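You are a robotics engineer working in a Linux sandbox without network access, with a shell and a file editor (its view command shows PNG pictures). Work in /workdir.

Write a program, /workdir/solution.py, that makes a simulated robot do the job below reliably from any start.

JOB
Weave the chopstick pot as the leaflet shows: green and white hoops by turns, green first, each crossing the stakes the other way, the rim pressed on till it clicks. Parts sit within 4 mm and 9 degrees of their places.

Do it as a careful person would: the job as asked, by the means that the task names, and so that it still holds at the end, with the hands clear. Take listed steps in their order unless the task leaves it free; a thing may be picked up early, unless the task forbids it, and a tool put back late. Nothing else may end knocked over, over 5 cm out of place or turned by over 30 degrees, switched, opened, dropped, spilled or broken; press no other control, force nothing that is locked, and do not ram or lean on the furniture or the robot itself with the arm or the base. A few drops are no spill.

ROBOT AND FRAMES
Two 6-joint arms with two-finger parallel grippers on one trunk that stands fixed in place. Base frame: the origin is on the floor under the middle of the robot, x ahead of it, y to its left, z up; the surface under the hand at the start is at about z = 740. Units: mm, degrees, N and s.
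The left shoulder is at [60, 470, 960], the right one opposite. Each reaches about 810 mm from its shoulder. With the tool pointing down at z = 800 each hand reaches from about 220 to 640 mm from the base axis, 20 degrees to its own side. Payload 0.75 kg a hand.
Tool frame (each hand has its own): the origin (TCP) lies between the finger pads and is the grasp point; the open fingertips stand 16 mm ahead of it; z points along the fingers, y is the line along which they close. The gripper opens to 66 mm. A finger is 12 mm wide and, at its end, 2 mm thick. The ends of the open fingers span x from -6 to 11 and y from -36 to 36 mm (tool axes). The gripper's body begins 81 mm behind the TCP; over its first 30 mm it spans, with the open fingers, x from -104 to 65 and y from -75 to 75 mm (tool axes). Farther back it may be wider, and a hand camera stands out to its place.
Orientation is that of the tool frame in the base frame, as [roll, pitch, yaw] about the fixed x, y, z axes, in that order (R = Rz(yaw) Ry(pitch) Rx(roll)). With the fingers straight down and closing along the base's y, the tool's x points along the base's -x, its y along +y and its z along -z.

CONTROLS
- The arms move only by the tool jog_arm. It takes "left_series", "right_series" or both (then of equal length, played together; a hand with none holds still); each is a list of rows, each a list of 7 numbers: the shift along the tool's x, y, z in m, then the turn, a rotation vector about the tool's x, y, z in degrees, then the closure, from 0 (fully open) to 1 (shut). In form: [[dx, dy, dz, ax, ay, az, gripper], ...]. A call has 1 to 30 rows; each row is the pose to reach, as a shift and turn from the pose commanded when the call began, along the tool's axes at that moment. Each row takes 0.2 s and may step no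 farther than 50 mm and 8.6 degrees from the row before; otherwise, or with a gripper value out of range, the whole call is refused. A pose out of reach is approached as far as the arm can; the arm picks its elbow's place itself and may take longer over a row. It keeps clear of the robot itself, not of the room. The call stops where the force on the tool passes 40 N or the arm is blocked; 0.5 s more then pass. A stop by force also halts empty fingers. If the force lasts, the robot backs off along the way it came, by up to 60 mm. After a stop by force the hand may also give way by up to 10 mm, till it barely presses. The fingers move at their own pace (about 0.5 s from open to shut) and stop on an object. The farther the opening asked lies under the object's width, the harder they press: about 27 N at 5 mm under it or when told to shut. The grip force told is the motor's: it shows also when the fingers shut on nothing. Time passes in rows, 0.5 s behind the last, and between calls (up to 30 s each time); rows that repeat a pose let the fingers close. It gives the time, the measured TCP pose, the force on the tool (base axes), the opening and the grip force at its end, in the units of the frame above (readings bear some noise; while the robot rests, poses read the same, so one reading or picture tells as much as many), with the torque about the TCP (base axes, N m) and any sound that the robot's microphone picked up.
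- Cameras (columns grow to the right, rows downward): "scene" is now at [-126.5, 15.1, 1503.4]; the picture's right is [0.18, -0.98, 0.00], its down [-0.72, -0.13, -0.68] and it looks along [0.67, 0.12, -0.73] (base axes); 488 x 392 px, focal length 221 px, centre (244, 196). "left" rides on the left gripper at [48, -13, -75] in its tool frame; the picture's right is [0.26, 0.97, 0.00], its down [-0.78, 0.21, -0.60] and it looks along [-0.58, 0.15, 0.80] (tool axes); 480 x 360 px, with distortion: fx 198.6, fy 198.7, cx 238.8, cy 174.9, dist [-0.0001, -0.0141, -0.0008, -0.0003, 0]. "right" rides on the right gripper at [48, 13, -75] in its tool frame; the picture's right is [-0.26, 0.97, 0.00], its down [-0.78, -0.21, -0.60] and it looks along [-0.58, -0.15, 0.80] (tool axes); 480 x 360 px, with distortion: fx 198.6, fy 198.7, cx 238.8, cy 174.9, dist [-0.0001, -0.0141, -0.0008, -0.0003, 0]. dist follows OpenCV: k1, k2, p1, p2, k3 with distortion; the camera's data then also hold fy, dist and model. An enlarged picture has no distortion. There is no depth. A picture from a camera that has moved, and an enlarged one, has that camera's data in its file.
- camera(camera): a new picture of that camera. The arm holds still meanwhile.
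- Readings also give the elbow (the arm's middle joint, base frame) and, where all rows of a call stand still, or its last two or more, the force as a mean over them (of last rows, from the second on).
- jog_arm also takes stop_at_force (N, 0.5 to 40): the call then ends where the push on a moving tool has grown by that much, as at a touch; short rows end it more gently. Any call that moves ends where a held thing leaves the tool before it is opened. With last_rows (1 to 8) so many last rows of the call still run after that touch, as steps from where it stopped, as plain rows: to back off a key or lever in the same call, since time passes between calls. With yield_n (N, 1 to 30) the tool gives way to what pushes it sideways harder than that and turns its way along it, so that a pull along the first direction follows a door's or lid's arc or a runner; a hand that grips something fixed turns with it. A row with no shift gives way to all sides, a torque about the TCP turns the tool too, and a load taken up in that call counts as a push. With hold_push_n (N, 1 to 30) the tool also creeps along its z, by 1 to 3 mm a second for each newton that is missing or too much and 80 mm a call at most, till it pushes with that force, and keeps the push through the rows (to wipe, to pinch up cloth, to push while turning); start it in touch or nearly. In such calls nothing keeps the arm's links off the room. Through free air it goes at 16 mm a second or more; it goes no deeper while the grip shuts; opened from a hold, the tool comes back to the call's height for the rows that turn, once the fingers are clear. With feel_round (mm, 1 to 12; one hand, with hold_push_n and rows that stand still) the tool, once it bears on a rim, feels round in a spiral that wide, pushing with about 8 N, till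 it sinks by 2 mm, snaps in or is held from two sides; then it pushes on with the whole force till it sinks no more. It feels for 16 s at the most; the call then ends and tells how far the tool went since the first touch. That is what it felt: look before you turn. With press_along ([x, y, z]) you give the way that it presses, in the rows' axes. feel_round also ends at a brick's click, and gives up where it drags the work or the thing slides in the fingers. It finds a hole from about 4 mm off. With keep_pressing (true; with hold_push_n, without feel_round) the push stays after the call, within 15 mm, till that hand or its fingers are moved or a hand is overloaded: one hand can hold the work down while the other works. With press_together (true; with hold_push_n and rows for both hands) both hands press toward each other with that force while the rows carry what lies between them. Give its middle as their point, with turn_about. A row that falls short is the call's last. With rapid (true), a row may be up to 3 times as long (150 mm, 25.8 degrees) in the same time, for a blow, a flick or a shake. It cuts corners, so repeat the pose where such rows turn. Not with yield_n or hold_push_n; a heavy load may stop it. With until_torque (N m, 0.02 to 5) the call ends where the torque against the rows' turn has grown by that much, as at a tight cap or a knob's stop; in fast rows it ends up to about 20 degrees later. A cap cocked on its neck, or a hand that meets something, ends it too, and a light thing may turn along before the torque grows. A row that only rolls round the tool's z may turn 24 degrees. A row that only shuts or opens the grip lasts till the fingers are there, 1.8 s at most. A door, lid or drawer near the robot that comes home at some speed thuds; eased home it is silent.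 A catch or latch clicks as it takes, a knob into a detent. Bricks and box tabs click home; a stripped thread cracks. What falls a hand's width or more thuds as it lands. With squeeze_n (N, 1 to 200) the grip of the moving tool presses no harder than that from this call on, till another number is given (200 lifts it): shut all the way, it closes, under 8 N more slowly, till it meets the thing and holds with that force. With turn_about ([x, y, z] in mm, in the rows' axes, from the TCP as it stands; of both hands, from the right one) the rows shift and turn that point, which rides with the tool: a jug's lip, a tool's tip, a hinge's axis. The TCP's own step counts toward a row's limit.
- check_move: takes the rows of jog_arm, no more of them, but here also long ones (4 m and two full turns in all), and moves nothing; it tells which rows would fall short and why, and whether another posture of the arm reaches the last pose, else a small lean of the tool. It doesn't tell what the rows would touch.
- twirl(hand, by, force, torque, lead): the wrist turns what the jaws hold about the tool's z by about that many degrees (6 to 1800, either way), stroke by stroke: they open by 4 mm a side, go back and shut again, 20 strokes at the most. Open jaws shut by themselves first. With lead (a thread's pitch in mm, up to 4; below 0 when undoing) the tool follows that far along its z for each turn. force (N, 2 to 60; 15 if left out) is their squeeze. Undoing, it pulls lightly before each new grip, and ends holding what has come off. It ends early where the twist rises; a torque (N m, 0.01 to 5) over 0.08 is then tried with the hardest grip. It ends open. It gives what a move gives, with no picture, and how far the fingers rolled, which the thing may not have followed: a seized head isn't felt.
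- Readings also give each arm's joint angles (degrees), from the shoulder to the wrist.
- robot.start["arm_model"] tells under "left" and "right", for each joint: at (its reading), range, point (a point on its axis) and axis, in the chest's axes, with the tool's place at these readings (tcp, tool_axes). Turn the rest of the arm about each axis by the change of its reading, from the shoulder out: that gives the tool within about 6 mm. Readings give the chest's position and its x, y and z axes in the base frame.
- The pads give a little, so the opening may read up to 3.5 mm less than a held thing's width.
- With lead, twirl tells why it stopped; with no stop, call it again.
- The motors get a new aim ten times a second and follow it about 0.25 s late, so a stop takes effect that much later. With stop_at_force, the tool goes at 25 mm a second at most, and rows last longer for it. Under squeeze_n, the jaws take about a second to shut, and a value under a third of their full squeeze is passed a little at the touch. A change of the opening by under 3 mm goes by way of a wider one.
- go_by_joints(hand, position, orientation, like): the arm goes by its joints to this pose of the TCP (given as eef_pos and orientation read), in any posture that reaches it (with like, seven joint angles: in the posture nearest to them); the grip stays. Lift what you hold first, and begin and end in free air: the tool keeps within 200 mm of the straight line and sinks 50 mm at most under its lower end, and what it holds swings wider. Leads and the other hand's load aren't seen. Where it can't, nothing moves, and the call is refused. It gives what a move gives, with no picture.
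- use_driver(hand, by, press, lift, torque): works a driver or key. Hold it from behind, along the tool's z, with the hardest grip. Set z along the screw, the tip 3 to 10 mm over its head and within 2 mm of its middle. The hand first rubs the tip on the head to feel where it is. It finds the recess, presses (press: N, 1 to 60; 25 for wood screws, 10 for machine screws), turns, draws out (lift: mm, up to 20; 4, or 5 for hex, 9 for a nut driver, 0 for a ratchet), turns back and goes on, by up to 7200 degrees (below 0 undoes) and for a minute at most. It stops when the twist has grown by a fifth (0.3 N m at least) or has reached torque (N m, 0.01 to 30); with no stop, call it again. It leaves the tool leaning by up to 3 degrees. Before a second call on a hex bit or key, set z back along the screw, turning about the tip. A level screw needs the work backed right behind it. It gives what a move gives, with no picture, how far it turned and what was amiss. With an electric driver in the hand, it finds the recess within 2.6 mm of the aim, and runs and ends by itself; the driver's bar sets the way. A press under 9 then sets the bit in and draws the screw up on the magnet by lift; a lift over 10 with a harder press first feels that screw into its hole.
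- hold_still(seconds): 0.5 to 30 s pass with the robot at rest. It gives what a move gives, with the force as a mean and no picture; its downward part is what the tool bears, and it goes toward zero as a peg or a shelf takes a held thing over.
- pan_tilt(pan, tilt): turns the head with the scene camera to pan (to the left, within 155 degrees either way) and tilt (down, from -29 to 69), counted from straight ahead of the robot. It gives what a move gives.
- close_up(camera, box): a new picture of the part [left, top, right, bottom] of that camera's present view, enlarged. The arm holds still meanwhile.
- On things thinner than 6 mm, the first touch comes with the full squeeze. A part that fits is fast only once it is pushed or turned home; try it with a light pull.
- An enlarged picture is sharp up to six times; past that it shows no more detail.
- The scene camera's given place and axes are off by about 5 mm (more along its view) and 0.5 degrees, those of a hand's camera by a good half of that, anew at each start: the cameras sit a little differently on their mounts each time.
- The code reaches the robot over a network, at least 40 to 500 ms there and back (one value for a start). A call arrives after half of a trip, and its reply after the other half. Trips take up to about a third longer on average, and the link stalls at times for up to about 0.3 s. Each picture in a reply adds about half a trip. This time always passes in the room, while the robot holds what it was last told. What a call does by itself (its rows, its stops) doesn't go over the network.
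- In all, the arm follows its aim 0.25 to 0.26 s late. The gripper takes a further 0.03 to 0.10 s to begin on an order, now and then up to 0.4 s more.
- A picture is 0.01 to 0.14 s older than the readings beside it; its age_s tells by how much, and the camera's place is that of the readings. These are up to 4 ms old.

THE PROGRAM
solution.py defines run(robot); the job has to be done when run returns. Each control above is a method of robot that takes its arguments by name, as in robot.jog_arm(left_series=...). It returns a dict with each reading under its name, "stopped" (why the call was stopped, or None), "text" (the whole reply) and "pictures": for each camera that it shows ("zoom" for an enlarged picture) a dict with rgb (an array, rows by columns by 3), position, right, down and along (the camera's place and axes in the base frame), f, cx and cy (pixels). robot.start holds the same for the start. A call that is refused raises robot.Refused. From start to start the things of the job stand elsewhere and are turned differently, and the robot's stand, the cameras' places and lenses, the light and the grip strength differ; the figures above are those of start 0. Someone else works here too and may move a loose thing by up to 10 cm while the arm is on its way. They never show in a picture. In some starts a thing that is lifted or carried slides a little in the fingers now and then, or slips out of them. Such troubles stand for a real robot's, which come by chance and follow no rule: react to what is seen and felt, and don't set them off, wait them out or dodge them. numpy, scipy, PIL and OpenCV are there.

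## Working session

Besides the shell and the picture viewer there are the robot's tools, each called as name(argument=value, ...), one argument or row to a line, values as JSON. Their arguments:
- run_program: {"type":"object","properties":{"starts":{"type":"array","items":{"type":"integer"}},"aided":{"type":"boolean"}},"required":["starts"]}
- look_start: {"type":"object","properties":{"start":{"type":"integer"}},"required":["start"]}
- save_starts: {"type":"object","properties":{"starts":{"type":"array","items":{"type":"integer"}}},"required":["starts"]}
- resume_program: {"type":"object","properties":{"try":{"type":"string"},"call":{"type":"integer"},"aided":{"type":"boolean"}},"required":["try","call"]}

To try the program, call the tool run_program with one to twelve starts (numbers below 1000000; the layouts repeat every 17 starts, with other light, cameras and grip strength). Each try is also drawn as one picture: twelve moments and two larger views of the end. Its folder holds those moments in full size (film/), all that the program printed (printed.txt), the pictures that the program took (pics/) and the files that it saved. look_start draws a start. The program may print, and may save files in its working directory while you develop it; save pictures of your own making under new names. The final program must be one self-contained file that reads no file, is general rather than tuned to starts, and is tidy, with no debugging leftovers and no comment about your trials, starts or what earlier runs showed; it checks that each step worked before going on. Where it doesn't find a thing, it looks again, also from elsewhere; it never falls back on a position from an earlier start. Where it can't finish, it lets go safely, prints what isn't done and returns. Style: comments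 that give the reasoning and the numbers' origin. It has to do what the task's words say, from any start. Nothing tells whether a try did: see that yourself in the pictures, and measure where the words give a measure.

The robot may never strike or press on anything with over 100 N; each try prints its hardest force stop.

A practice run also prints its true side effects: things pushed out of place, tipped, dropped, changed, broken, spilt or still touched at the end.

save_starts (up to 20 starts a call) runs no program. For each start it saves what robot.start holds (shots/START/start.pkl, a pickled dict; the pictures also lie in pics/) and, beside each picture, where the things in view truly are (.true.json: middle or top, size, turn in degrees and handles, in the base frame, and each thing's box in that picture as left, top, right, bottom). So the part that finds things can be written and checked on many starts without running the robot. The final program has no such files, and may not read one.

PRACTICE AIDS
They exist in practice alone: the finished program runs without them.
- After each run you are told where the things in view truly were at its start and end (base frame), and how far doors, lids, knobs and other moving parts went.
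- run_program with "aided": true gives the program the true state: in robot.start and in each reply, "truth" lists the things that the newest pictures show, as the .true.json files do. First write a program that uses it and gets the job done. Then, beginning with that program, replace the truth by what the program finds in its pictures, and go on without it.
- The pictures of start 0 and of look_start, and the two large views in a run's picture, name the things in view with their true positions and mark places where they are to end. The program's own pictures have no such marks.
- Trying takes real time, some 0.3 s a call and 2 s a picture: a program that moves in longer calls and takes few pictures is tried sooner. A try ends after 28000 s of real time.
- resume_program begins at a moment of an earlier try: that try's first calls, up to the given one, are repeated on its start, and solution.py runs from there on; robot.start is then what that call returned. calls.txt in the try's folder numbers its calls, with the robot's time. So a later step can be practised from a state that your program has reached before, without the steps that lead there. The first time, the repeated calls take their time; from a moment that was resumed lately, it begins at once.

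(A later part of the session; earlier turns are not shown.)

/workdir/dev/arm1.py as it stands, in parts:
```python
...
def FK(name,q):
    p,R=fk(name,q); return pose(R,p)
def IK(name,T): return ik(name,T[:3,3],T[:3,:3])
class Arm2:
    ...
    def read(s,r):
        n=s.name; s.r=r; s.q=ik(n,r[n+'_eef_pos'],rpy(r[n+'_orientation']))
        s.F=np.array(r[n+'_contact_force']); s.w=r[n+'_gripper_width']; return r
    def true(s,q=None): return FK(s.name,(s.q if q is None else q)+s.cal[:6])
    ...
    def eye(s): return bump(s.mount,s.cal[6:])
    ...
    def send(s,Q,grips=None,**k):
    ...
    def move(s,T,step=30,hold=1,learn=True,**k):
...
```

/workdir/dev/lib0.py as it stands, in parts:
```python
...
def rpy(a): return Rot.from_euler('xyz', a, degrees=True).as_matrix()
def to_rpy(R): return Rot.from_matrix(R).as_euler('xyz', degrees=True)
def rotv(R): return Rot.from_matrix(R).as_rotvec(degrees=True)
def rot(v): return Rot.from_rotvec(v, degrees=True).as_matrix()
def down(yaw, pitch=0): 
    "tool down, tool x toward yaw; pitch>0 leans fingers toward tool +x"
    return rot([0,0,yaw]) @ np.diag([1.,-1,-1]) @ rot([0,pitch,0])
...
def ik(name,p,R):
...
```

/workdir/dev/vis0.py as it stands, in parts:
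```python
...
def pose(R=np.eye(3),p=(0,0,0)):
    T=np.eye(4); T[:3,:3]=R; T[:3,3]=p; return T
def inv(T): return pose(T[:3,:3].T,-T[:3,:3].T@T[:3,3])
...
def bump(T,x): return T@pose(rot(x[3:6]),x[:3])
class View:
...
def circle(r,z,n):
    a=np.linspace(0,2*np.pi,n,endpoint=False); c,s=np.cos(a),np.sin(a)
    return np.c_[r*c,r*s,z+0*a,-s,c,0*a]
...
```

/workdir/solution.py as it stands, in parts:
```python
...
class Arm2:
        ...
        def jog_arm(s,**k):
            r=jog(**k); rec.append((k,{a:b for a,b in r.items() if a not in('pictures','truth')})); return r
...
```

```bash
cd /workdir && cat dev/e3.py dev/e4.py dev/e5.py; cat shots/0/pics/000_scene.true.json | head -60
```

```text
def run(robot):
    L=Arm(robot,'left'); Rr=Arm(robot,'right')
    tr=robot.start['truth']
    foot=np.array([t for t in tr if 'foot' in t['name']][0]['centre'])+[0,0,13]
    Rr.joints([330,-400,1000],down(180))
    log=[]
    def shot(tag,P,k=3.3):
        z=zoom(robot,'left',proj(campose(L),P),k)
        log.append(dict(tag=tag,pic=z,p=L.p,R=L.R,q=L.q,cp=L.cp,cR=L.cR,F=L.F,M=L.M,t=L.r['time_s']))
    az=np.degrees(np.arctan2(foot[1]-470,foot[0]-60))+180
    for dy in (0,45,90,135,160,90,0,-45,-90,-135,-160,-90,0):
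        R=down(az+dy)
        L.cmd(foot+[0,0,150],R); shot(f'yaw{dy}',foot)
    for i,ax in enumerate(np.eye(3)):
        A=rot([0,0,az])@ax
        for st in (4,4,-4,-4,-4,-4,4,4):
            L.cmd(L.cp+A*st*(2 if i==2 else 1)); shot(f'ax{i} {st}',foot)
    for i,ax in enumerate(np.eye(3)):
        A=rot([0,0,az])@ax
        for st in (4,4,-4,-4,-4,-4,4,4):
            L.cmd(L.cp,rot(A*st)@L.cR); shot(f'rot{i} {st}',foot)
    for dz in (100,50,100,200):
        L.cmd(foot+[0,0,dz],down(az)); shot(f'z{dz}',foot,2)
    for c in [np.array(t['centre']) for t in tr if 'hoop' in t['name'] and abs(t['centre'][0]-450)<5 and t['centre'][1]>0]:
        R=down(az+20,-20)
        R=down(az+20,25)
        L.cmd(c+[0,0,160]-R@[48,-13,-75],R); shot('hoop',c,2.6)
        for d in ([30,0,0],[-30,0,0]): shot('hoop',c+d,5)
    pickle.dump(log,open('log.pkl','wb'))
def run(robot):
    t0=time.time()
    L=Arm2(robot,'left'); Rr=Arm2(robot,'right')
    tr=robot.start['truth']
    foot=np.array([t for t in tr if 'foot' in t['name']][0]['centre'])+[0,0,13]
    Rr.move(pose(down(180),[330,-350,1000]))
    F=calibrate(L,foot)
    az=np.degrees(np.arctan2(foot[1]-470,foot[0]-60))+180
    rng=np.random.default_rng(0)
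    T=pose(down(az),foot+[0,0,160])
    for i in range(8):
        T=pose(down(az+rng.uniform(-20,20)),foot+[0,0,165]+rng.uniform(-20,20,3))
        e=L.settle(T,[0,0,135],tol=.3); print('settle',*e)
        T=T@pose(p=[0,0,4]); L.move(T); print('   down4',app(L.true(),[0,0,135])-app(T,[0,0,135]),L.lag.ravel())
    # fingers
    L.move(pose(down(az),foot+[0,0,60]))
    for w in (66,30,0):
        L.jaws(w); print('w',L.w); robot.camera(camera='left'); L.look(app(L.true(),[0,0,10]),6 if w<40 else 2.5)
    # slide the foot
    L.jaws(50)
    L.settle(pose(down(az),foot+[0,0,22]))
    L.move(pose(down(az),foot+[0,0,8]),step=4,learn=False); print('press',L.true()[:3,3]-foot,L.F)
    d=np.array([np.cos(np.radians(az)),np.sin(np.radians(az)),0])*30
    L.move(pose(down(az),foot+[0,0,8]+d),step=8,learn=False); print('drag',L.true()[:3,3]-foot,d,L.F)
    L.move(pose(down(az),foot+[0,0,150]+d),learn=False)
    v=L.look(foot+d,2); F2,m=find_foot(v,pose(p=foot+d),70); F2,q=fit_foot(v,F2); print('foot moved',F2[:3,3]-F[:3,3],rotv(F2[:3,:3]),q['share'])
    st=max([t for t in tr if 'stake' in t['name']],key=lambda t:t['centre'][1])
    top=np.array(st['centre'])+[0,0,76]; R=down(st['yaw']+270)
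    L.jaws(20)
    L.move(pose(R,top+[0,0,60])); print(L.settle(pose(R,top+[0,0,35])))
    robot.camera(camera='left'); L.look(top,3)
    print(L.settle(pose(R,top+[0,0,-12]),step=15)); L.look(top,3)
    L.jaws(0,5); print('grip',L.w); L.look(top,3)
    L.move(pose(R,top+[0,0,40]),step=15); print(L.w,L.F)
    L.move(pose(R,top+[0,0,150]))
    robot.camera(camera='left'); L.look(app(L.true(),[0,0,60]),2.5); L.look(app(L.true(),[0,0,135]),6); L.look(app(L.true(),[0,0,0]),5)
    L.move(pose(down(180),[400,60,1050]))
    P=app(L.true(),[0,0,135]); Rq=down(-90,-50); Rr.move(pose(Rq,P+[0,-110,20]))
    robot.camera(camera='right'); Rr.look(P,6)
    Rr.move(pose(down(-90,-65),P+[0,-130,110])); Rr.look(app(L.true(),[0,0,-20]),2.5)
    L.move(pose(down(90),[400,60,1050])); Rr.look(app(L.true(),[0,0,-20]),2.5)
    Rr.move(pose(Rq,P+[0,-110,20])); Rr.look(P,6)
    pickle.dump((L.log,L.cal,L.mount),open('log.pkl','wb'))
    print('real',time.time()-t0, t0)
def run(robot):
    L=Arm2(robot,'left'); Rr=Arm2(robot,'right')
    rec=[]
    jog=robot.jog_arm
    class Rb:
        start=robot.start
        def jog_arm(s,**k):
            r=jog(**k); rec.append((k,{a:b for a,b in r.items() if a not in('pictures','truth')})); return r
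    L.robot=Rb()
    Rr.move(pose(down(180),[330,-350,1000]))
    L.move(pose(down(150),[450,250,940]))
    q=IK('left',L.cmd); st=np.array([.05,.25,.1,.07,.08,.08])
    for s in [1]*14+[-1]*22+[1]*22:
        q=q+s*st; L.send([q])
    rng=np.random.default_rng(0); c=L.q-L.lag.mean(0)
    for i in range(50):
        q=c+rng.choice([-1,1],6)*((L.lag[1]-L.lag[0])/2+rng.uniform(-.15,.25,6))
        L.send([q]*(1+i%3))
    for d in ([0,0,-60],[0,0,60],[0,0,-60],[0,0,60],[-60,0,0],[60,0,0],[0,60,0],[0,-60,0]):
        T=L.cmd.copy()
        L.send([IK('left',pose(T[:3,:3],T[:3,3]+np.array(d)*t)) for t in (.25,.5,.75,1)]); L.send([IK('left',L.cmd)])
    pickle.dump((rec,{a:b for a,b in robot.start.items() if a!='pictures'}),open('log.pkl','wb'))
{"time_s": 0.0, "things": [{"name": "wooden pot foot", "centre": [526.0, 181.0, 753.0], "size": [100.0, 100.0, 26.0], "yaw": 86.0, "tilt": 0, "foot_top_z": [740.0, 766.0], "box": [225, 191, 247, 211]}, {"name": "bamboo stake", "centre": [310.0, 258.0, 821.0], "size": [3.0, 11.0, 151.0], "yaw": -68.0, "tilt": 1, "foot_top_z": [746.0, 897.0]}, {"name": "bamboo stake", "centre": [319.0, 235.0, 821.0], "size": [3.0, 11.0, 151.0], "yaw": -68.0, "tilt": 1, "foot_top_z": [746.0, 897.0]}, {"name": "bamboo stake", "centre": [331.0, 206.0, 821.0], "size": [3.0, 11.0, 151.0], "yaw": -68.0, "tilt": 1, "foot_top_z": [746.0, 897.0]}, {"name": "bamboo stake", "centre": [340.0, 183.0, 821.0], "size": [3.0, 11.0, 151.0], "yaw": -68.0, "tilt": 1, "foot_top_z": [746.0, 897.0]}, {"name": "bamboo stake", "centre": [351.0, 154.0, 821.0], "size": [3.0, 11.0, 151.0], "yaw": -68.0, "tilt": 1, "foot_top_z": [746.0, 897.0]}, {"name": "bamboo stake", "centre": [360.0, 131.0, 821.0], "size": [3.0, 11.0, 151.0], "yaw": -68.0, "tilt": 1, "foot_top_z": [746.0, 897.0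]}, {"name": "bamboo stake", "centre": [371.0, 105.0, 821.0], "size": [3.0, 11.0, 151.0], "yaw": -68.0, "tilt": 1, "foot_top_z": [746.0, 897.0], "box": [245, 209, 247, 231]}, {"name": "bamboo stake", "centre": [382.0, 76.0, 821.0], "size": [3.0, 11.0, 151.0], "yaw": -68.0, "tilt": 1, "foot_top_z": [746.0, 897.0], "box": [253, 208, 256, 230]}, {"name": "strap hoop", "centre": [316.0, 427.0, 747.0], "size": [84.0, 84.0, 15.0], "yaw": 166.0, "tilt": 0, "foot_top_z": [740.0, 755.0], "box": [156, 222, 176, 241]}, {"name": "strap hoop", "centre": [322.0, -92.0, 747.0], "size": [84.0, 84.0, 15.0], "yaw": 7.0, "tilt": 0, "foot_top_z": [740.0, 755.0], "box": [283, 241, 307, 263]}, {"name": "strap hoop", "centre": [352.0, 580.0, 747.0], "size": [84.0, 84.0, 15.0], "yaw": -101.0, "tilt": 0, "foot_top_z": [740.0, 755.0], "box": [126, 210, 146, 227]}, {"name": "strap hoop", "centre": [358.0, -214.0, 747.0], "size": [84.0, 84.0, 15.0], "yaw": 179.0, "tilt": 0, "foot_top_z": [740.0, 755.0], "box": [316, 238, 340, 261]}, {"name": "strap hoop", "centre": [576.0, 377.0, 747.0], "size": [84.0, 84.0, 15.0], "yaw": -9.0, "tilt": 0, "foot_top_z": [740.0, 755.0], "box": [190, 181, 207, 196]}, {"name": "strap hoop", "centre": [449.0, -60.0, 747.0], "size": [84.0, 84.0, 15.0], "yaw": -26.0, "tilt": 0, "foot_top_z": [740.0, 755.0], "box": [278, 215, 298, 232]}, {"name": "strap hoop", "centre": [583.0, 504.0, 747.0], "size": [84.0, 84.0, 15.0], "yaw": -68.0, "tilt": 0, "foot_top_z": [740.0, 755.0], "box": [165, 177, 183, 191]}]}
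```

```bash
cd /workdir && cat > dev/layouts.py <<'E'
import json,glob,numpy as np,cv2
def things(s):
    th=[]
    for f in sorted(glob.glob(f'/workdir/shots/{s}/pics/*.true.json')):
        for t in json.load(open(f))['things']:
            if not any(u['name']==t['name'] and np.linalg.norm(np.subtract(u['centre'],t['centre']))<5 for u in th): th.append(t)
    return th
if __name__=='__main__':
    ims=[]
    for s in range(17):
        th=things(s); L=np.array([60,470]); R=np.array([60,-470])
        im=np.full((270,480,3),255,np.uint8); k=.33
        P=lambda c:(int(270-c[1]*k),int(265-c[0]*k))
        for sh in (L,R):
            for r in (500,600): cv2.circle(im,P(sh),int(r*k),(200,200,200),1)
        d=lambda c:(int(np.linalg.norm(c[:2]-L)),int(np.linalg.norm(c[:2]-R)))
        st=[np.array(t['centre']) for t in th if 'stake' in t['name']]
        print(s,[ (t['name'][:12],t['centre'][:2],d(np.array(t['centre']))) for t in th if 'stake' not in t['name'] and 'hoop' not in t['name']],'stakes',len(st),min(d(c)[0] for c in st) if st else 0,max(d(c)[0] for c in st) if st else 0,'hoops',sorted(d(np.array(t['centre'])) for t in th if 'hoop' in t['name']))
        for t in th:
            c=t['centre']
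            if 'stake' in t['name']: cv2.circle(im,P(c),2,(0,120,200),-1)
            elif 'hoop' in t['name']: cv2.circle(im,P(c),int(42*k),(0,160,0),1)
            elif 'foot' in t['name']: cv2.circle(im,P(c),int(50*k),(0,80,160),-1)
            else: cv2.circle(im,P(c),int(46*k),(0,200,230),2)
        cv2.putText(im,str(s),(5,20),0,.6,(0,0,0)); cv2.rectangle(im,(0,0),(479,269),(0,0,0)); ims.append(im)
    ims+=[ims[0]*0]*3
    cv2.imwrite('/tmp/m.png',np.vstack([np.hstack(ims[i:i+4]) for i in range(0,20,4)]))
E
python3 dev/layouts.py
```

```text
0 [('wooden pot f', [526.0, 181.0], (548, 800))] stakes 8 327 508 hoops [(259, 932), (312, 1089), (524, 991), (524, 1105), (620, 459), (657, 565), (746, 392)]
1 [('wooden pot f', [438.0, 22.0], (586, 620))] stakes 8 361 526 hoops [(307, 1008), (317, 834), (441, 970), (674, 785), (681, 415), (738, 509), (841, 406)]
2 [('wooden pot f', [452.0, 68.0], (561, 665))] stakes 8 321 474 hoops [(276, 932), (381, 971), (438, 763), (537, 933), (615, 444), (738, 495), (802, 288)]
3 [('wooden pot f', [465.0, 210.0], (481, 791))] stakes 8 367 464 hoops [(235, 839), (250, 973), (403, 923), (524, 1161), (564, 485), (627, 548), (675, 367)]
4 [('wooden pot f', [371.0, 114.0], (472, 661))] stakes 8 383 565 hoops [(213, 906), (314, 748), (473, 961), (486, 848), (589, 519), (657, 357), (798, 239)]
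5 [('wooden pot f', [582.0, 120.0], (628, 787))] stakes 8 469 599 hoops [(274, 917), (348, 808), (433, 1061), (483, 960), (537, 537), (700, 524), (810, 327)]
6 [('wooden pot f', [551.0, 144.0], (589, 786))] stakes 8 416 575 hoops [(246, 882), (331, 755), (404, 981), (479, 719), (659, 516), (668, 377), (815, 257)]
7 [('wooden pot f', [431.0, 101.0], (523, 680))] stakes 8 315 444 hoops [(283, 1005), (421, 782), (501, 1019), (514, 887), (629, 589), (708, 464), (808, 332)]
8 [('wooden pot f', [404.0, 167.0], (458, 723))] stakes 8 252 392 hoops [(193, 920), (256, 1128), (357, 1062), (363, 879), (510, 510), (553, 583), (706, 318)]
9 [('wooden pot f', [559.0, 46.0], (654, 717))] stakes 8 452 628 hoops [(337, 789), (345, 986), (512, 807), (557, 987), (708, 568), (739, 406), (847, 330)]
10 [('wooden pot f', [509.0, 175.0], (537, 785))] stakes 8 384 486 hoops [(245, 846), (251, 977), (416, 916), (438, 1053), (650, 420), (659, 551), (786, 311)]
11 [('wooden pot f', [655.0, 114.0], (693, 833))] stakes 8 458 640 hoops [(342, 899), (410, 762), (521, 804), (533, 957), (697, 601), (773, 515), (840, 378)]
12 [('wooden pot f', [547.0, 52.0], (641, 713))] stakes 8 393 586 hoops [(281, 987), (327, 849), (449, 1033), (564, 848), (647, 442), (695, 576), (807, 345)]
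13 [('wooden pot f', [475.0, 9.0], (620, 633))] stakes 8 385 561 hoops [(250, 915), (316, 743), (388, 974), (478, 827), (663, 402), (729, 494), (827, 285)]
14 [('wooden pot f', [454.0, 93.0], (545, 687))] stakes 8 364 535 hoops [(291, 804), (301, 980), (433, 942), (452, 818), (626, 406), (700, 498), (772, 350)]
15 [('wooden pot f', [409.0, 137.0], (482, 700))] stakes 8 265 438 hoops [(171, 940), (209, 821), (306, 1024), (329, 862), (531, 471), (634, 493), (810, 286)]
16 [('wooden pot f', [489.0, 231.0], (491, 821))] stakes 8 263 360 hoops [(242, 982), (362, 886), (375, 1079), (500, 992), (513, 533), (555, 686), (685, 426)]
```

View /tmp/m.png

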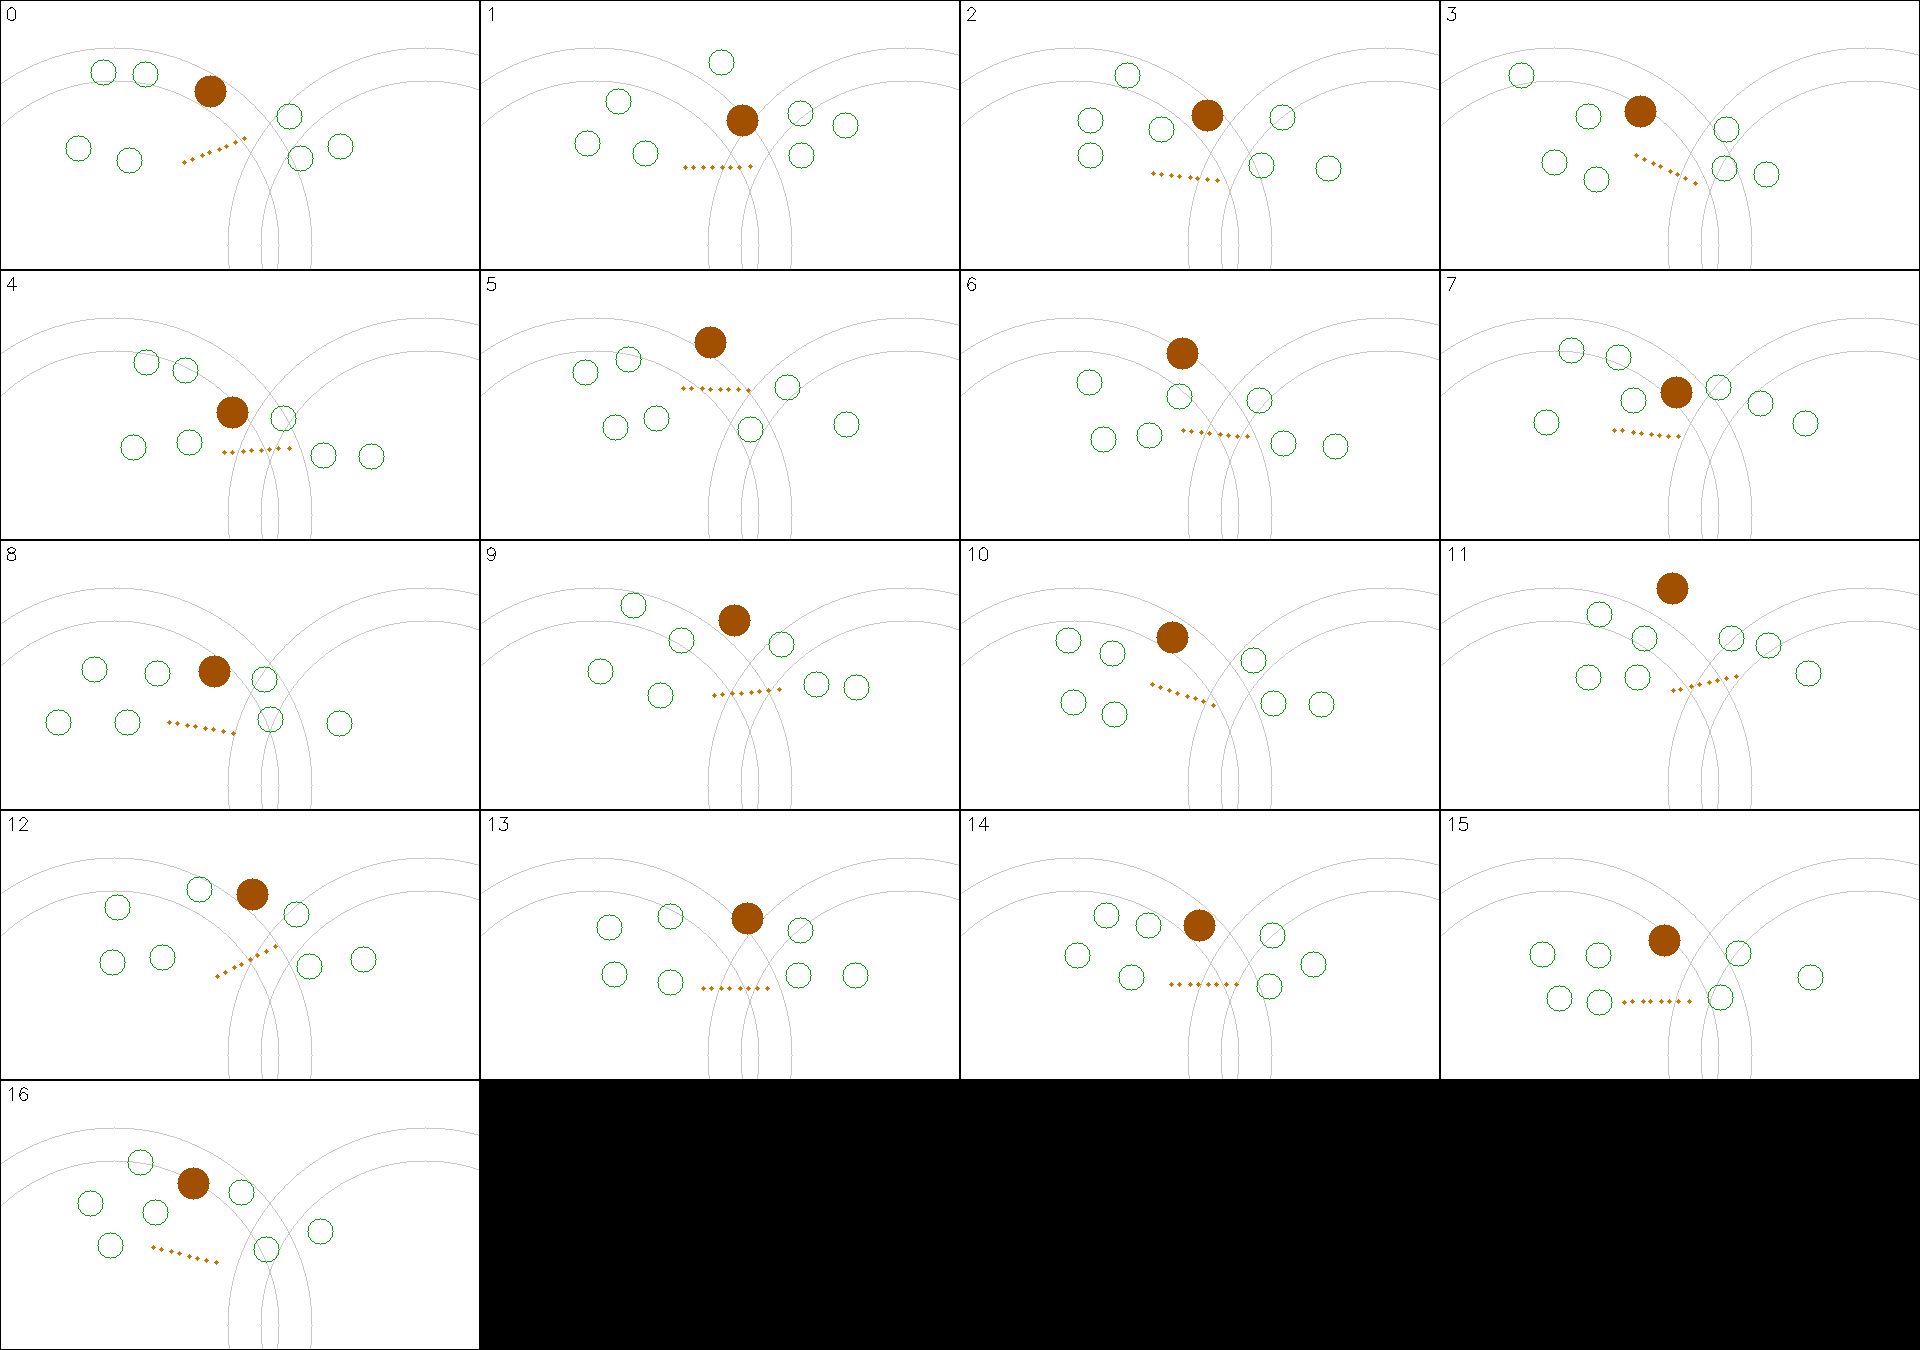

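```bash
cd /workdir && cat > /tmp/a.py <<'E'
exec(open('dev/lib0.py').read()); exec(open('dev/vis0.py').read()); exec(open('dev/arm1.py').read())
log=pickle.load(open('runs/006_start3/log.pkl','rb'))
M=[inv(pose(l['R'],l['p']))@View(l['pic']).T for l in log]
M0=M[0]
D=np.array([np.r_[(inv(M0)@m)[:3,3],rotv((inv(M0)@m)[:3,:3])] for m in M]); print('mount scatter',D.std(0))
dq=np.array([ik('left',l['p'],l['R'])-l['q'][[0,1,3,4,5,6]] for l in log]); print('ik - joints',dq.mean(0),dq.std(0))
Mm=bump(M0,D.mean(0))
dq=np.array([IK('left',View(l['pic']).T@inv(Mm))-l['q'][[0,1,3,4,5,6]] for l in log]); print('cam ik - joints',dq.mean(0),dq.std(0))
print(log[0]['p'],to_rpy(log[0]['R']),log[0]['q'],{k:v for k,v in log[0]['pic'].items() if k!='rgb'})
rec,st=pickle.load(open('runs/008_start3/log.pkl','rb'))
print(rec[5][1]['text'])
for k,r in rec[2:40]:
    print(np.array(r['left_joint angles'])[[0,1,3,4,5,6]], ik('left',r['left_eef_pos'],rpy(r['left_orientation']))-np.array(r['left_joint angles'])[[0,1,3,4,5,6]])
E
python3 /tmp/a.py
```

```text
mount scatter [0.43 0.37 0.32 0.06 0.08 0.09]
ik - joints [ 0.   -0.1   0.14  0.   -0.08  0.04] [0.03 0.04 0.07 0.04 0.06 0.05]
cam ik - joints [ 0.02 -0.08  0.11  0.04 -0.07  0.05] [0.04 0.07 0.12 0.08 0.1  0.1 ]
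[461.2 208.3 918.8] [-179.8    0.1  147.5] [33.  27.2  0.  78.4  0.2 74.3  0.5] {'position': array([415.3, 222.5, 992.3]), 'right': array([ 0.31,  0.95, -0.01]), 'down': array([ 0.76, -0.24,  0.6 ]), 'along': array([ 0.57, -0.19, -0.8 ]), 'f': 648.7, 'cx': 228.9, 'cy': 465.2, 'age_s': 0.018}
time_s: 12.3
left_eef_pos: [450.0, 248.1, 931.7]
left_orientation: [-179.3, -0.9, 150.2]
left_contact_force: [2.2, -1.6, 5.7]
left_moment: [0.25, 0.28, -0.02]
left_gripper_width: 65.9
left_gripper_force: 0.1
left_joint angles: [29.3, 21.3, 0.0, 85.4, 0.7, 74.2, -0.7]
left_elbow: [205.4, 388.4, 1219.2]
right_eef_pos: [328.8, -351.0, 1002.7]
right_orientation: [178.6, 0.7, -179.8]
right_contact_force: [5.2, 2.9, -1.0]
right_moment: [0.01, -0.03, 0.03]
right_gripper_width: 65.8
right_gripper_force: 0.0
right_joint angles: [23.2, -11.9, 0.0, 114.1, 1.0, 76.6, 22.7]
right_elbow: [55.0, -470.1, 1267.7]
left joints allow a turn about the tool's z of: [170.0, -170.0]
chest position: [-0.2, -0.1, 960.1]
chest axes: [[1.0, 0.0, 0.0], [0.0, 1.0, 0.0], [0.0, 0.0, 1.0]]
head pan, tilt: [1.5, 51.1]
[29.3 20.6 85.1  0.3 73.9 -1. ] [ 0.03 -0.14  0.18  0.02 -0.14 -0.06]
[29.3 20.9 85.1  0.3 73.8 -1. ] [ 0.01 -0.14  0.17  0.02 -0.02 -0.08]
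[29.3 21.3 85.2  0.4 74.2 -0.7] [ 0.03 -0.04  0.05  0.01 -0.    0.01]
[29.3 21.3 85.4  0.7 74.2 -0.7] [ 0.03 -0.05  0.1   0.02 -0.05  0.03]
[29.3 21.6 85.4  0.7 74.2 -0.7] [ 0.05 -0.09  0.1   0.02 -0.    0.05]
[29.3 21.7 85.6  0.7 74.2 -0.7] [ 0.05 -0.05  0.09  0.02 -0.03  0.05]
[29.3 22.2 85.6  0.9 74.3 -0.7] [ 0.01 -0.1   0.1   0.02 -0.09 -0.04]
[29.5 22.3 85.8  0.9 74.4 -0.5] [-0.02 -0.09  0.12  0.03 -0.12  0.03]
[29.5 22.8 85.8  1.  74.5 -0.5] [-0.   -0.04  0.09  0.03 -0.05  0.02]
[29.5 23.  85.8  1.  74.5 -0.5] [-0.01 -0.16  0.18  0.03 -0.12  0.01]
[29.5 23.3 86.   1.2 74.6 -0.5] [ 0.04 -0.12  0.2  -0.07 -0.07  0.04]
[29.6 23.4 86.3  1.2 74.7 -0.4] [-0.03 -0.1   0.17 -0.06 -0.17  0.07]
[29.7 23.6 86.4  1.2 74.7 -0.3] [ 0.01 -0.08  0.17 -0.05 -0.18  0.1 ]
[29.7 23.7 86.4  1.2 74.9 -0.3] [-0.03 -0.12  0.1   0.05 -0.08  0.05]
[29.7 23.7 86.4  1.2 74.9 -0.3] [-0.03 -0.09  0.03  0.05 -0.04  0.05]
[29.7 23.7 86.3  1.  74.9 -0.3] [ 0.03 -0.08  0.12 -0.06 -0.04  0.09]
[29.7 23.7 86.2  1.  74.9 -0.3] [-0.01 -0.16  0.16 -0.07 -0.11  0.05]
[29.7 23.7 86.1  0.9 74.8 -0.3] [ 0.02 -0.13  0.13 -0.07 -0.1   0.1 ]
[29.5 23.7 86.   1.  74.8 -0.5] [-0.06 -0.08  0.11  0.01 -0.02 -0.03]
[29.4 23.6 86.   1.  74.6 -0.5] [ 0.03 -0.02  0.06  0.02 -0.03 -0.04]
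[29.4 23.6 85.9  1.  74.6 -0.5] [-0.01 -0.09  0.15  0.02 -0.16  0.02]
[29.4 23.5 85.8  0.8 74.4 -0.8] [ 0.03 -0.11  0.21 -0.   -0.09  0.12]
[29.4 23.4 85.8  0.6 74.4 -0.8] [ 0.03 -0.13  0.14 -0.01 -0.1   0.07]
[29.3 23.1 85.7  0.6 74.4 -0.9] [-0.02 -0.16  0.12 -0.02 -0.15  0.02]
[29.3 22.8 85.6  0.5 74.1 -0.9] [-0.   -0.03  0.02 -0.01  0.02  0.06]
[29.2 22.6 85.4  0.3 74.1 -0.9] [ 0.04 -0.07  0.08 -0.02 -0.    0.06]
[29.1 22.3 85.3  0.3 74.  -1. ] [ 0.04 -0.12  0.14  0.09 -0.11 -0.07]
[29.1 22.1 85.2  0.2 74.  -1. ] [ 0.02 -0.08  0.1  -0.01 -0.01 -0.03]
[29.1 21.8 85.2  0.2 73.9 -1.2] [-0.05 -0.05  0.11 -0.01 -0.06  0.1 ]
[29.  21.6 84.9  0.2 73.9 -1.2] [ 0.05 -0.06  0.16 -0.    0.    0.1 ]
[29.  21.3 84.9  0.1 73.8 -1.2] [ 0.01 -0.11  0.09  0.01 -0.08 -0.02]
[29.  21.2 84.7 -0.1 73.7 -1.2] [ 0.   -0.11  0.14  0.01 -0.03 -0.07]
[28.9 20.8 84.6  0.  73.6 -1.4] [ 0.01 -0.12  0.21 -0.08 -0.19  0.03]
[28.9 20.6 84.6 -0.2 73.4 -1.4] [-0.01 -0.11  0.13  0.03 -0.03  0.04]
[28.9 20.4 84.5 -0.4 73.4 -1.4] [-0.01 -0.14  0.17  0.03 -0.05 -0.  ]
[28.9 20.3 84.5 -0.4 73.4 -1.4] [-0.03 -0.08  0.14  0.03 -0.07 -0.02]
[28.9 20.3 84.5 -0.2 73.4 -1.4] [-0.03 -0.07  0.1  -0.06 -0.13  0.05]
[28.9 20.3 84.5 -0.2 73.4 -1.4] [-0.03 -0.08  0.07 -0.06 -0.1   0.05]
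```

```bash
cd /workdir && cat > /tmp/a.py <<'E'
exec(open('dev/lib0.py').read()); exec(open('dev/vis0.py').read()); exec(open('dev/arm1.py').read())
def jac(q):
    T=FK('left',q); J=[]
    for j in range(6):
        T2=FK('left',q+np.eye(6)[j]*.01); J.append(np.r_[(T2[:3,3]-T[:3,3])/1000,np.radians(rotv(T2[:3,:3]@T[:3,:3].T))]/np.radians(.01))
    return np.array(J)
for s in (14,):
    rec,st=pickle.load(open(f'runs/008_start{s}/log.pkl','rb'))
    cmd=pose(rpy(st['left_orientation']),st['left_eef_pos']); last=None
    for i,(k,r) in enumerate(rec):
        row=np.array(k['left_series'][-1]); cmd=cmd@pose(rot(row[3:6]),row[:3]*1000)
        qc=IK('left',cmd); q=ik('left',r['left_eef_pos'],rpy(r['left_orientation']))
        tau=jac(q)@np.r_[r['left_contact_force'],r['left_moment']]
        if last is not None and (i<30 or 58<i<95): print(i,len(k['left_series']),'dcmd',qc-lc,'dq',q-last,'q-c',q-qc,'tau',tau)
        last=q; lc=qc
E
python3 /tmp/a.py
```

```text
1 1 dcmd [0.05 0.25 0.1  0.07 0.08 0.08] dq [ 0.01  0.47 -0.28 -0.   -0.1   0.01] q-c [-0.22 -0.69  0.74  0.56 -0.22 -0.43] tau [ 0.44  1.42  5.38  0.05  3.16 -0.04]
2 1 dcmd [0.05 0.25 0.1  0.07 0.08 0.08] dq [-0.    0.04 -0.06 -0.    0.02 -0.  ] q-c [-0.27 -0.9   0.57  0.49 -0.28 -0.51] tau [-0.09  0.49  3.19 -0.2   2.15 -0.01]
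3 1 dcmd [0.05 0.25 0.1  0.07 0.08 0.08] dq [ 0.06  0.6  -0.12 -0.02  0.32  0.17] q-c [-0.26 -0.55  0.36  0.4  -0.04 -0.42] tau [-0.33  1.14  5.15 -0.21  3.07 -0.05]
4 1 dcmd [0.05 0.25 0.1  0.07 0.08 0.08] dq [ 0.06  0.19 -0.04 -0.    0.05  0.07] q-c [-0.25 -0.61  0.22  0.33 -0.07 -0.44] tau [-0.19 -0.64  2.14 -0.19  2.03 -0.05]
5 1 dcmd [0.05 0.25 0.1  0.07 0.08 0.08] dq [-0.03  0.4  -0.04  0.41  0.05 -0.14] q-c [-0.33 -0.46  0.08  0.66 -0.1  -0.66] tau [-0.31  0.52  3.33 -0.28  2.12 -0.05]
6 1 dcmd [0.05 0.25 0.1  0.07 0.08 0.08] dq [ 0.15  0.47 -0.08 -0.01  0.51  0.26] q-c [-0.23 -0.24 -0.1   0.59  0.32 -0.48] tau [-0.05  1.    4.63 -0.16  2.9  -0.03]
7 1 dcmd [0.05 0.25 0.1  0.07 0.08 0.08] dq [ 0.02  0.05  0.02  0.   -0.17  0.02] q-c [-0.25 -0.44 -0.18  0.52  0.08 -0.54] tau [-0.3  -1.14  0.23 -0.27  0.99 -0.06]
8 1 dcmd [0.05 0.25 0.1  0.07 0.08 0.08] dq [ 0.13  0.43  0.05 -0.    0.12  0.13] q-c [-0.18 -0.26 -0.23  0.45  0.11 -0.49] tau [ 0.09  0.2   2.93 -0.06  1.9  -0.06]
9 1 dcmd [0.05 0.25 0.1  0.07 0.08 0.08] dq [ 0.1  -0.01  0.21  0.01 -0.21  0.09] q-c [-0.13 -0.52 -0.12  0.38 -0.18 -0.47] tau [-0.42 -2.12 -2.36 -0.23 -0.49 -0.06]
10 1 dcmd [0.05 0.25 0.1  0.07 0.08 0.08] dq [0.   0.17 0.03 0.21 0.01 0.05] q-c [-0.17 -0.6  -0.19  0.52 -0.25 -0.51] tau [-0.35 -2.1  -1.46 -0.16 -0.27 -0.01]
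11 1 dcmd [0.05 0.25 0.1  0.07 0.08 0.08] dq [ 0.02  0.17  0.36 -0.01  0.08 -0.08] q-c [-0.21 -0.68  0.07  0.44 -0.25 -0.66] tau [-0.19 -2.5  -2.26 -0.11 -0.29 -0.02]
12 1 dcmd [0.05 0.25 0.1  0.07 0.08 0.08] dq [ 0.02  0.19  0.05 -0.   -0.04  0.02] q-c [-0.24 -0.74  0.01  0.37 -0.37 -0.73] tau [-0.74 -1.84 -1.69 -0.36 -0.35 -0.05]
13 1 dcmd [0.05 0.25 0.1  0.07 0.08 0.08] dq [ 0.1   0.59 -0.01  0.24  0.31  0.44] q-c [-0.19 -0.4  -0.1   0.54 -0.14 -0.37] tau [-0.05 -0.3   1.61 -0.15  1.15  0.01]
14 1 dcmd [0.05 0.25 0.1  0.07 0.08 0.08] dq [ 0.05  0.34  0.03 -0.    0.13 -0.04] q-c [-0.18 -0.31 -0.17  0.47 -0.08 -0.49] tau [-0.31 -0.27  2.13 -0.22  1.53 -0.07]
15 1 dcmd [-0.05 -0.25 -0.1  -0.07 -0.08 -0.08] dq [ 0.02  0.08 -0.13  0.    0.26  0.02] q-c [-0.12  0.01 -0.2   0.54  0.25 -0.38] tau [ 0.2   1.09  4.95 -0.08  2.93  0.01]
16 1 dcmd [-0.05 -0.25 -0.1  -0.07 -0.08 -0.08] dq [-0.01 -0.03  0.02  0.09 -0.09 -0.14] q-c [-0.08  0.23 -0.08  0.7   0.24 -0.44] tau [0.33 0.79 2.73 0.   1.78 0.02]
17 1 dcmd [-0.05 -0.25 -0.1  -0.07 -0.08 -0.08] dq [-0.04 -0.   -0.03 -0.   -0.17 -0.04] q-c [-0.07  0.48 -0.01  0.77  0.16 -0.41] tau [-0.03  0.75  1.49  0.06  0.86  0.03]
18 1 dcmd [-0.05 -0.25 -0.1  -0.07 -0.08 -0.08] dq [ 0.02  0.09 -0.08 -0.2  -0.31  0.06] q-c [-0.    0.82  0.01  0.64 -0.07 -0.26] tau [ 0.02  0.23 -2.08  0.13 -1.51 -0.  ]
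19 1 dcmd [-0.05 -0.25 -0.1  -0.07 -0.08 -0.08] dq [-0.01 -0.06  0.11 -0.21 -0.15  0.04] q-c [ 0.03  1.01  0.22  0.5  -0.14 -0.14] tau [ 0.1   0.26 -1.83  0.18 -1.32  0.03]
20 1 dcmd [-0.05 -0.25 -0.1  -0.07 -0.08 -0.08] dq [-0.15 -0.05  0.    0.08  0.05 -0.27] q-c [-0.06  1.21  0.32  0.65 -0.01 -0.33] tau [ 0.07  2.21  0.67 -0.03 -0.82 -0.  ]
21 1 dcmd [-0.05 -0.25 -0.1  -0.07 -0.08 -0.08] dq [-0.    0.02 -0.11 -0.1   0.09  0.03] q-c [-0.01  1.48  0.31  0.62  0.16 -0.22] tau [ 0.39  2.87  2.    0.27 -0.09  0.05]
22 1 dcmd [-0.05 -0.25 -0.1  -0.07 -0.08 -0.08] dq [-0.09 -0.08 -0.14 -0.   -0.07 -0.09] q-c [-0.06  1.64  0.26  0.68  0.17 -0.23] tau [ 0.57  3.48  2.48  0.16  0.09 -0.01]
23 1 dcmd [-0.05 -0.25 -0.1  -0.07 -0.08 -0.08] dq [-0.14 -0.32 -0.02  0.11 -0.26 -0.07] q-c [-0.15  1.58  0.34  0.86 -0.   -0.23] tau [ 0.26  2.58  0.65  0.22 -0.77  0.04]
24 1 dcmd [-0.05 -0.25 -0.1  -0.07 -0.08 -0.08] dq [-0.11 -0.31 -0.12 -0.   -0.06 -0.11] q-c [-0.21  1.52  0.31  0.93  0.01 -0.26] tau [-0.16  1.93 -0.5   0.01 -1.03  0.04]
25 1 dcmd [-0.05 -0.25 -0.1  -0.07 -0.08 -0.08] dq [-0.02 -0.02 -0.24 -0.43  0.06 -0.11] q-c [-0.18  1.74  0.18  0.57  0.15 -0.29] tau [-0.24  3.03  1.5   0.06 -0.33  0.11]
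26 1 dcmd [-0.05 -0.25 -0.1  -0.07 -0.08 -0.08] dq [-0.04 -0.49 -0.    0.   -0.11 -0.14] q-c [-0.17  1.51  0.27  0.65  0.12 -0.35] tau [-0.33  2.06 -0.25 -0.03 -0.96  0.03]
27 1 dcmd [-0.05 -0.25 -0.1  -0.07 -0.08 -0.08] dq [ 0.01 -0.3  -0.12  0.01 -0.18  0.  ] q-c [-0.11  1.46  0.26  0.73  0.02 -0.26] tau [ 0.03  1.18 -1.81  0.11 -1.67  0.03]
28 1 dcmd [-0.05 -0.25 -0.1  -0.07 -0.08 -0.08] dq [-0.03 -0.13  0.08  0.   -0.05  0.06] q-c [-0.1   1.58  0.44  0.8   0.04 -0.12] tau [ 0.2   3.55  1.92  0.18 -0.51  0.04]
29 1 dcmd [-0.05 -0.25 -0.1  -0.07 -0.08 -0.08] dq [-0.07 -0.34 -0.05  0.   -0.2  -0.47] q-c [-0.12  1.49  0.49  0.87 -0.08 -0.51] tau [ 0.3   2.45  0.3   0.24 -0.77  0.06]
59 1 dcmd [ 0.04  0.21  0.48 -0.23 -0.3  -0.31] dq [ 0.04  0.05  0.63 -0.01 -0.28 -0.17] q-c [-0.17 -0.98  0.11  0.58 -0.08 -0.31] tau [-0.99 -1.99 -1.73 -0.39 -0.18  0.02]
60 2 dcmd [ 0.34 -0.31 -1.69  0.81  0.99  0.  ] dq [ 0.33  0.13 -1.22  0.42  1.09  0.05] q-c [-0.18 -0.54  0.57  0.19  0.02 -0.26] tau [-0.2   1.55  5.09 -0.29  2.77 -0.03]
61 3 dcmd [-0.35 -2.51  0.03 -0.82 -0.85 -0.18] dq [-0.16 -0.46 -0.02 -0.42 -0.91 -0.17] q-c [ 0.01  1.51  0.52  0.58 -0.04 -0.25] tau [ 0.52  1.81 -1.36  0.21 -1.64  0.01]
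62 1 dcmd [0.28 2.65 0.2  1.03 0.72 0.64] dq [-0.01  0.44 -0.04  0.85  0.4   0.18] q-c [-0.28 -0.71  0.27  0.4  -0.36 -0.71] tau [-0.71 -0.54  1.22 -0.45  0.91 -0.07]
63 2 dcmd [-0.37 -2.61  1.22 -0.05 -0.7   0.03] dq [-0.11 -0.51  0.98  0.12 -0.48  0.14] q-c [-0.02  1.4   0.04  0.57 -0.14 -0.6 ] tau [ 0.18 -0.4  -5.18  0.19 -3.4   0.01]
64 3 dcmd [ 0.11  2.79 -1.48 -0.83  0.84 -0.13] dq [-0.04  0.83 -1.21 -0.64  0.99  0.06] q-c [-0.16 -0.57  0.3   0.76  0.01 -0.41] tau [0.21 1.44 5.02 0.14 2.78 0.01]
65 1 dcmd [ 0.31 -2.66  1.37 -0.07 -0.27 -0.18] dq [ 0.11 -0.08  0.1  -0.22  0.09 -0.13] q-c [-0.36  2.01 -0.97  0.61  0.37 -0.37] tau [-0.4  -0.3  -5.19  0.   -3.77  0.05]
66 2 dcmd [-0.24  2.7   0.13  0.12  0.17  0.53] dq [ 0.03  0.22  0.71  0.23 -0.24  0.16] q-c [-0.09 -0.47 -0.38  0.72 -0.04 -0.73] tau [ 0.22 -2.3  -2.14  0.02 -0.22  0.01]
67 3 dcmd [-0.2  -2.86 -1.58  0.92 -0.79 -0.79] dq [-0.16 -0.2  -1.28  0.49 -0.41 -0.4 ] q-c [-0.05  2.18 -0.08  0.29  0.34 -0.33] tau [-0.05  3.12  1.9  -0.12  0.12  0.01]
68 1 dcmd [ 0.   -0.05  0.11 -0.01  0.14  0.71] dq [ 0.01 -0.15 -0.01  0.01 -0.05  0.21] q-c [-0.04  2.07 -0.2   0.31  0.15 -0.84] tau [ 0.15  2.21  0.1  -0.1  -0.77 -0.07]
69 2 dcmd [ 0.47  2.92  1.7  -0.31  0.79 -0.77] dq [ 0.55  0.5   1.25 -0.1   0.44  0.09] q-c [ 0.04 -0.34 -0.65  0.53 -0.2   0.02] tau [-0.28 -2.18 -2.24 -0.12 -0.79 -0.04]
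70 3 dcmd [-0.62 -0.02 -1.52 -0.78 -0.92 -0.02] dq [-0.54  0.13 -0.31 -0.55 -0.72 -0.31] q-c [ 0.12 -0.18  0.57  0.75  0.   -0.28] tau [0.47 1.26 4.68 0.33 3.11 0.04]
71 1 dcmd [ 0.29 -2.89  1.15  1.02 -0.03  0.86] dq [-0.05 -0.74  0.07  0.78 -0.04  0.44] q-c [-0.21  1.96 -0.51  0.51 -0.   -0.7 ] tau [ 0.09  0.55 -3.47  0.   -3.02 -0.03]
72 2 dcmd [-0.1   0.12 -1.43 -0.08  0.66 -0.59] dq [-0.11 -0.2  -0.52  0.09  0.42 -0.12] q-c [-0.22  1.64  0.4   0.68 -0.24 -0.23] tau [ 0.39  3.8   2.56 -0.   -0.15  0.01]
73 3 dcmd [ 0.02  2.64  0.16 -1.05 -0.68 -0.02] dq [ 0.03  0.45 -0.15 -0.96  0.   -0.12] q-c [-0.21 -0.54  0.08  0.77  0.44 -0.34] tau [-0.05  0.86  4.47  0.09  2.98  0.06]
74 1 dcmd [-0.27 -2.61  0.    1.06  0.92  0.29] dq [-0.23 -0.39 -0.09  0.62  0.29 -0.08] q-c [-0.17  1.68 -0.01  0.33 -0.19 -0.71] tau [ 0.43  0.17 -3.65  0.13 -2.82 -0.03]
75 2 dcmd [ 0.67 -0.02 -0.11 -0.23 -0.19 -0.21] dq [ 0.32 -0.17  0.1  -0.09 -0.04  0.14] q-c [-0.52  1.54  0.2   0.47 -0.03 -0.36] tau [-0.29  2.67  0.76 -0.15 -0.97  0.01]
76 3 dcmd [-0.66  2.45  1.71 -0.53  0.01  0.32] dq [-0.2   0.02  1.5  -0.3  -0.03  0.18] q-c [-0.06 -0.89 -0.01  0.7  -0.07 -0.51] tau [ 0.17 -2.24 -1.71  0.02 -0.3  -0.04]
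77 1 dcmd [ 0.25 -2.39 -1.72  0.88  0.05 -0.03] dq [ 0.02 -0.09 -1.13  0.52  0.02 -0.01] q-c [-0.29  1.41  0.59  0.35 -0.1  -0.48] tau [-0.52  3.21  1.92 -0.38 -0.36 -0.  ]
78 2 dcmd [ 0.43  2.66  1.65 -1.24 -0.93 -0.56] dq [ 0.38  0.55  0.51 -0.99 -0.55 -0.48] q-c [-0.34 -0.7  -0.55  0.6   0.27 -0.41] tau [ 0.05 -2.82 -2.68  0.2  -0.4   0.02]
79 3 dcmd [-0.08 -0.04 -0.2   0.23  1.09  0.07] dq [ 0.01  0.18  0.01  0.2   0.62 -0.03] q-c [-0.25 -0.48 -0.34  0.57 -0.2  -0.51] tau [ 0.08 -0.38  1.03  0.03  0.73  0.01]
80 1 dcmd [-0.06 -0.25  0.33 -0.07 -0.36  0.65] dq [-0.01  0.01  0.05 -0.05  0.03  0.5 ] q-c [-0.2  -0.22 -0.62  0.59  0.19 -0.66] tau [ 0.07 -1.96 -2.61  0.23 -0.85  0.01]
81 2 dcmd [-0.13  0.23 -0.31  0.96  0.24 -0.81] dq [-0.1   0.    0.1   0.91  0.21 -0.42] q-c [-0.16 -0.45 -0.2   0.53  0.16 -0.26] tau [ 0.25 -0.12  1.83 -0.01  1.3   0.  ]
82 3 dcmd [-0.1  -2.65 -0.05 -1.02 -0.21  0.66] dq [-0.1  -0.41 -0.08 -0.71 -0.21  0.27] q-c [-0.16  1.79 -0.23  0.85  0.16 -0.66] tau [ 0.03  2.36 -0.06  0.11 -0.95  0.01]
83 1 dcmd [ 0.33  2.75 -1.11  0.26 -0.01  0.19] dq [ 0.07  0.64 -0.99  0.01  0.05  0.16] q-c [-0.43 -0.33 -0.12  0.6   0.22 -0.68] tau [-0.07  1.37  5.   -0.09  2.94 -0.04]
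84 2 dcmd [-0.04 -0.24  1.37 -0.15 -0.58 -0.78] dq [ 0.1   0.11  0.8  -0.23 -0.41 -0.25] q-c [-0.3   0.02 -0.69  0.52  0.39 -0.15] tau [-0.37 -1.83 -2.34 -0.12 -0.59  0.03]
85 3 dcmd [-0.55 -2.55 -1.71  0.76 -0.18 -0.  ] dq [-0.02 -1.13  0.    0.64 -0.97 -0.11] q-c [ 0.23  1.45  1.03  0.4  -0.39 -0.26] tau [ 0.34  2.83  1.2  -0.01 -0.23 -0.09]
86 1 dcmd [ 0.54 -0.17  1.45  0.26  0.23  0.57] dq [ 0.18 -0.15  0.16  0.15  0.47  0.66] q-c [-0.12  1.47 -0.27  0.29 -0.16 -0.18] tau [-0.25 -0.67 -4.88 -0.15 -3.4  -0.04]
87 2 dcmd [-0.09  2.95 -1.09 -0.05 -0.16 -0.57] dq [ 0.02  0.67 -0.    0.19 -0.16 -0.34] q-c [-0.01 -0.81  0.83  0.53 -0.16  0.06] tau [-0.09  0.7   3.73 -0.22  2.67 -0.02]
88 3 dcmd [-0.02 -2.75  1.28 -0.24  0.83  0.32] dq [-0.03 -0.5   0.57 -0.01  0.24 -0.12] q-c [-0.01  1.44  0.11  0.76 -0.75 -0.38] tau [-0.06 -0.24 -5.    0.2  -3.73  0.01]
89 1 dcmd [-0.38  2.73 -1.64  0.29 -0.69 -0.39] dq [-0.16  0.81 -1.19 -0.02 -0.01 -0.25] q-c [ 0.21 -0.47  0.56  0.45 -0.07 -0.23] tau [0.61 1.15 4.58 0.1  3.05 0.02]
90 2 dcmd [ 0.6  -0.14  0.05 -0.06  0.64  0.82] dq [ 0.07  0.13 -0.23  0.14  0.29  0.44] q-c [-0.32 -0.21  0.28  0.64 -0.42 -0.61] tau [-0.39  0.71  2.97 -0.35  1.63 -0.03]
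91 3 dcmd [-0.34  0.    1.55 -0.95 -0.71 -0.48] dq [-0.04  0.05  0.84 -0.77 -0.27 -0.35] q-c [-0.03 -0.16 -0.44  0.82  0.01 -0.49] tau [-0.02 -1.52 -1.75  0.18 -0.45  0.06]
92 1 dcmd [-0.34  0.04 -1.22  0.95  0.01  0.5 ] dq [-0.3  -0.04 -0.21  0.44 -0.06  0.18] q-c [ 0.02 -0.24  0.57  0.31 -0.05 -0.8 ] tau [ 0.58  1.85  5.22 -0.03  3.12 -0.07]
93 2 dcmd [ 0.45 -0.16 -0.14  0.02  0.76 -0.1 ] dq [ 0.14  0.03 -0.56  0.11  0.82  0.14] q-c [-0.3  -0.05  0.16  0.4   0.01 -0.57] tau [-0.33  2.14  5.18 -0.39  2.57 -0.06]
94 3 dcmd [-0.06 -2.64 -0.07 -0.11 -0.89 -0.39] dq [ 0.04 -0.86 -0.06 -0.   -0.88  0.01] q-c [-0.19  1.74  0.16  0.51  0.02 -0.17] tau [-0.08  2.05  0.34 -0.07 -0.52  0.01]
```

```bash
cd /workdir && cat > dev/e6.py <<'E'
def run(robot):
    L=Arm2(robot,'left'); Rr=Arm2(robot,'right')
    rec=[]
    Rr.move(pose(down(180),[330,-350,1000]))
    L.move(pose(down(150),[450,250,940]))
    def note(t): rec.append((t,IK('left',L.cmd),L.q.copy(),L.F.copy(),L.r['time_s']))
    note('start')
    for i in range(4): L.read(robot.hold_still(seconds=.5)); note('hold')
    q=IK('left',L.cmd)
    for i in range(6): L.read(robot.jog_arm(left_series=[[0,0,0,0,0,0,0]])); note('zero')
    for i in range(8): L.send([q+np.eye(6)[5]*.002*(-1)**i]); note('tiny')
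    q=L.q-np.array([-.1,.5,.1,.4,0,-.2])
    L.send([q]); note('park')
    for i in range(4): L.read(robot.hold_still(seconds=.5)); note('hold')
    for i in range(8): L.send([q+np.eye(6)[5]*.002*(-1)**i]); note('tiny')
    for j in (4,0,3):
        for s in [1]*8+[-1]*10:
            q=q+s*.1*np.eye(6)[j]; L.send([q]); note(f'j{j}')
            if j==4: L.read(robot.hold_still(seconds=.5)); note('  hold')
    for n in (1,1,1,1,5,5,5,5,15,15,15,15):
        q=q+np.eye(6)[4]*(2 if q[4]<rec[0][1][4] else -2); L.send([q]*n); note(f'n{n}'); L.read(robot.hold_still(seconds=1)); note('  hold')
    pickle.dump(rec,open('log.pkl','wb'))
E
cat dev/lib0.py dev/vis0.py dev/arm1.py dev/e6.py > solution.py
```

```text
(no output)
```

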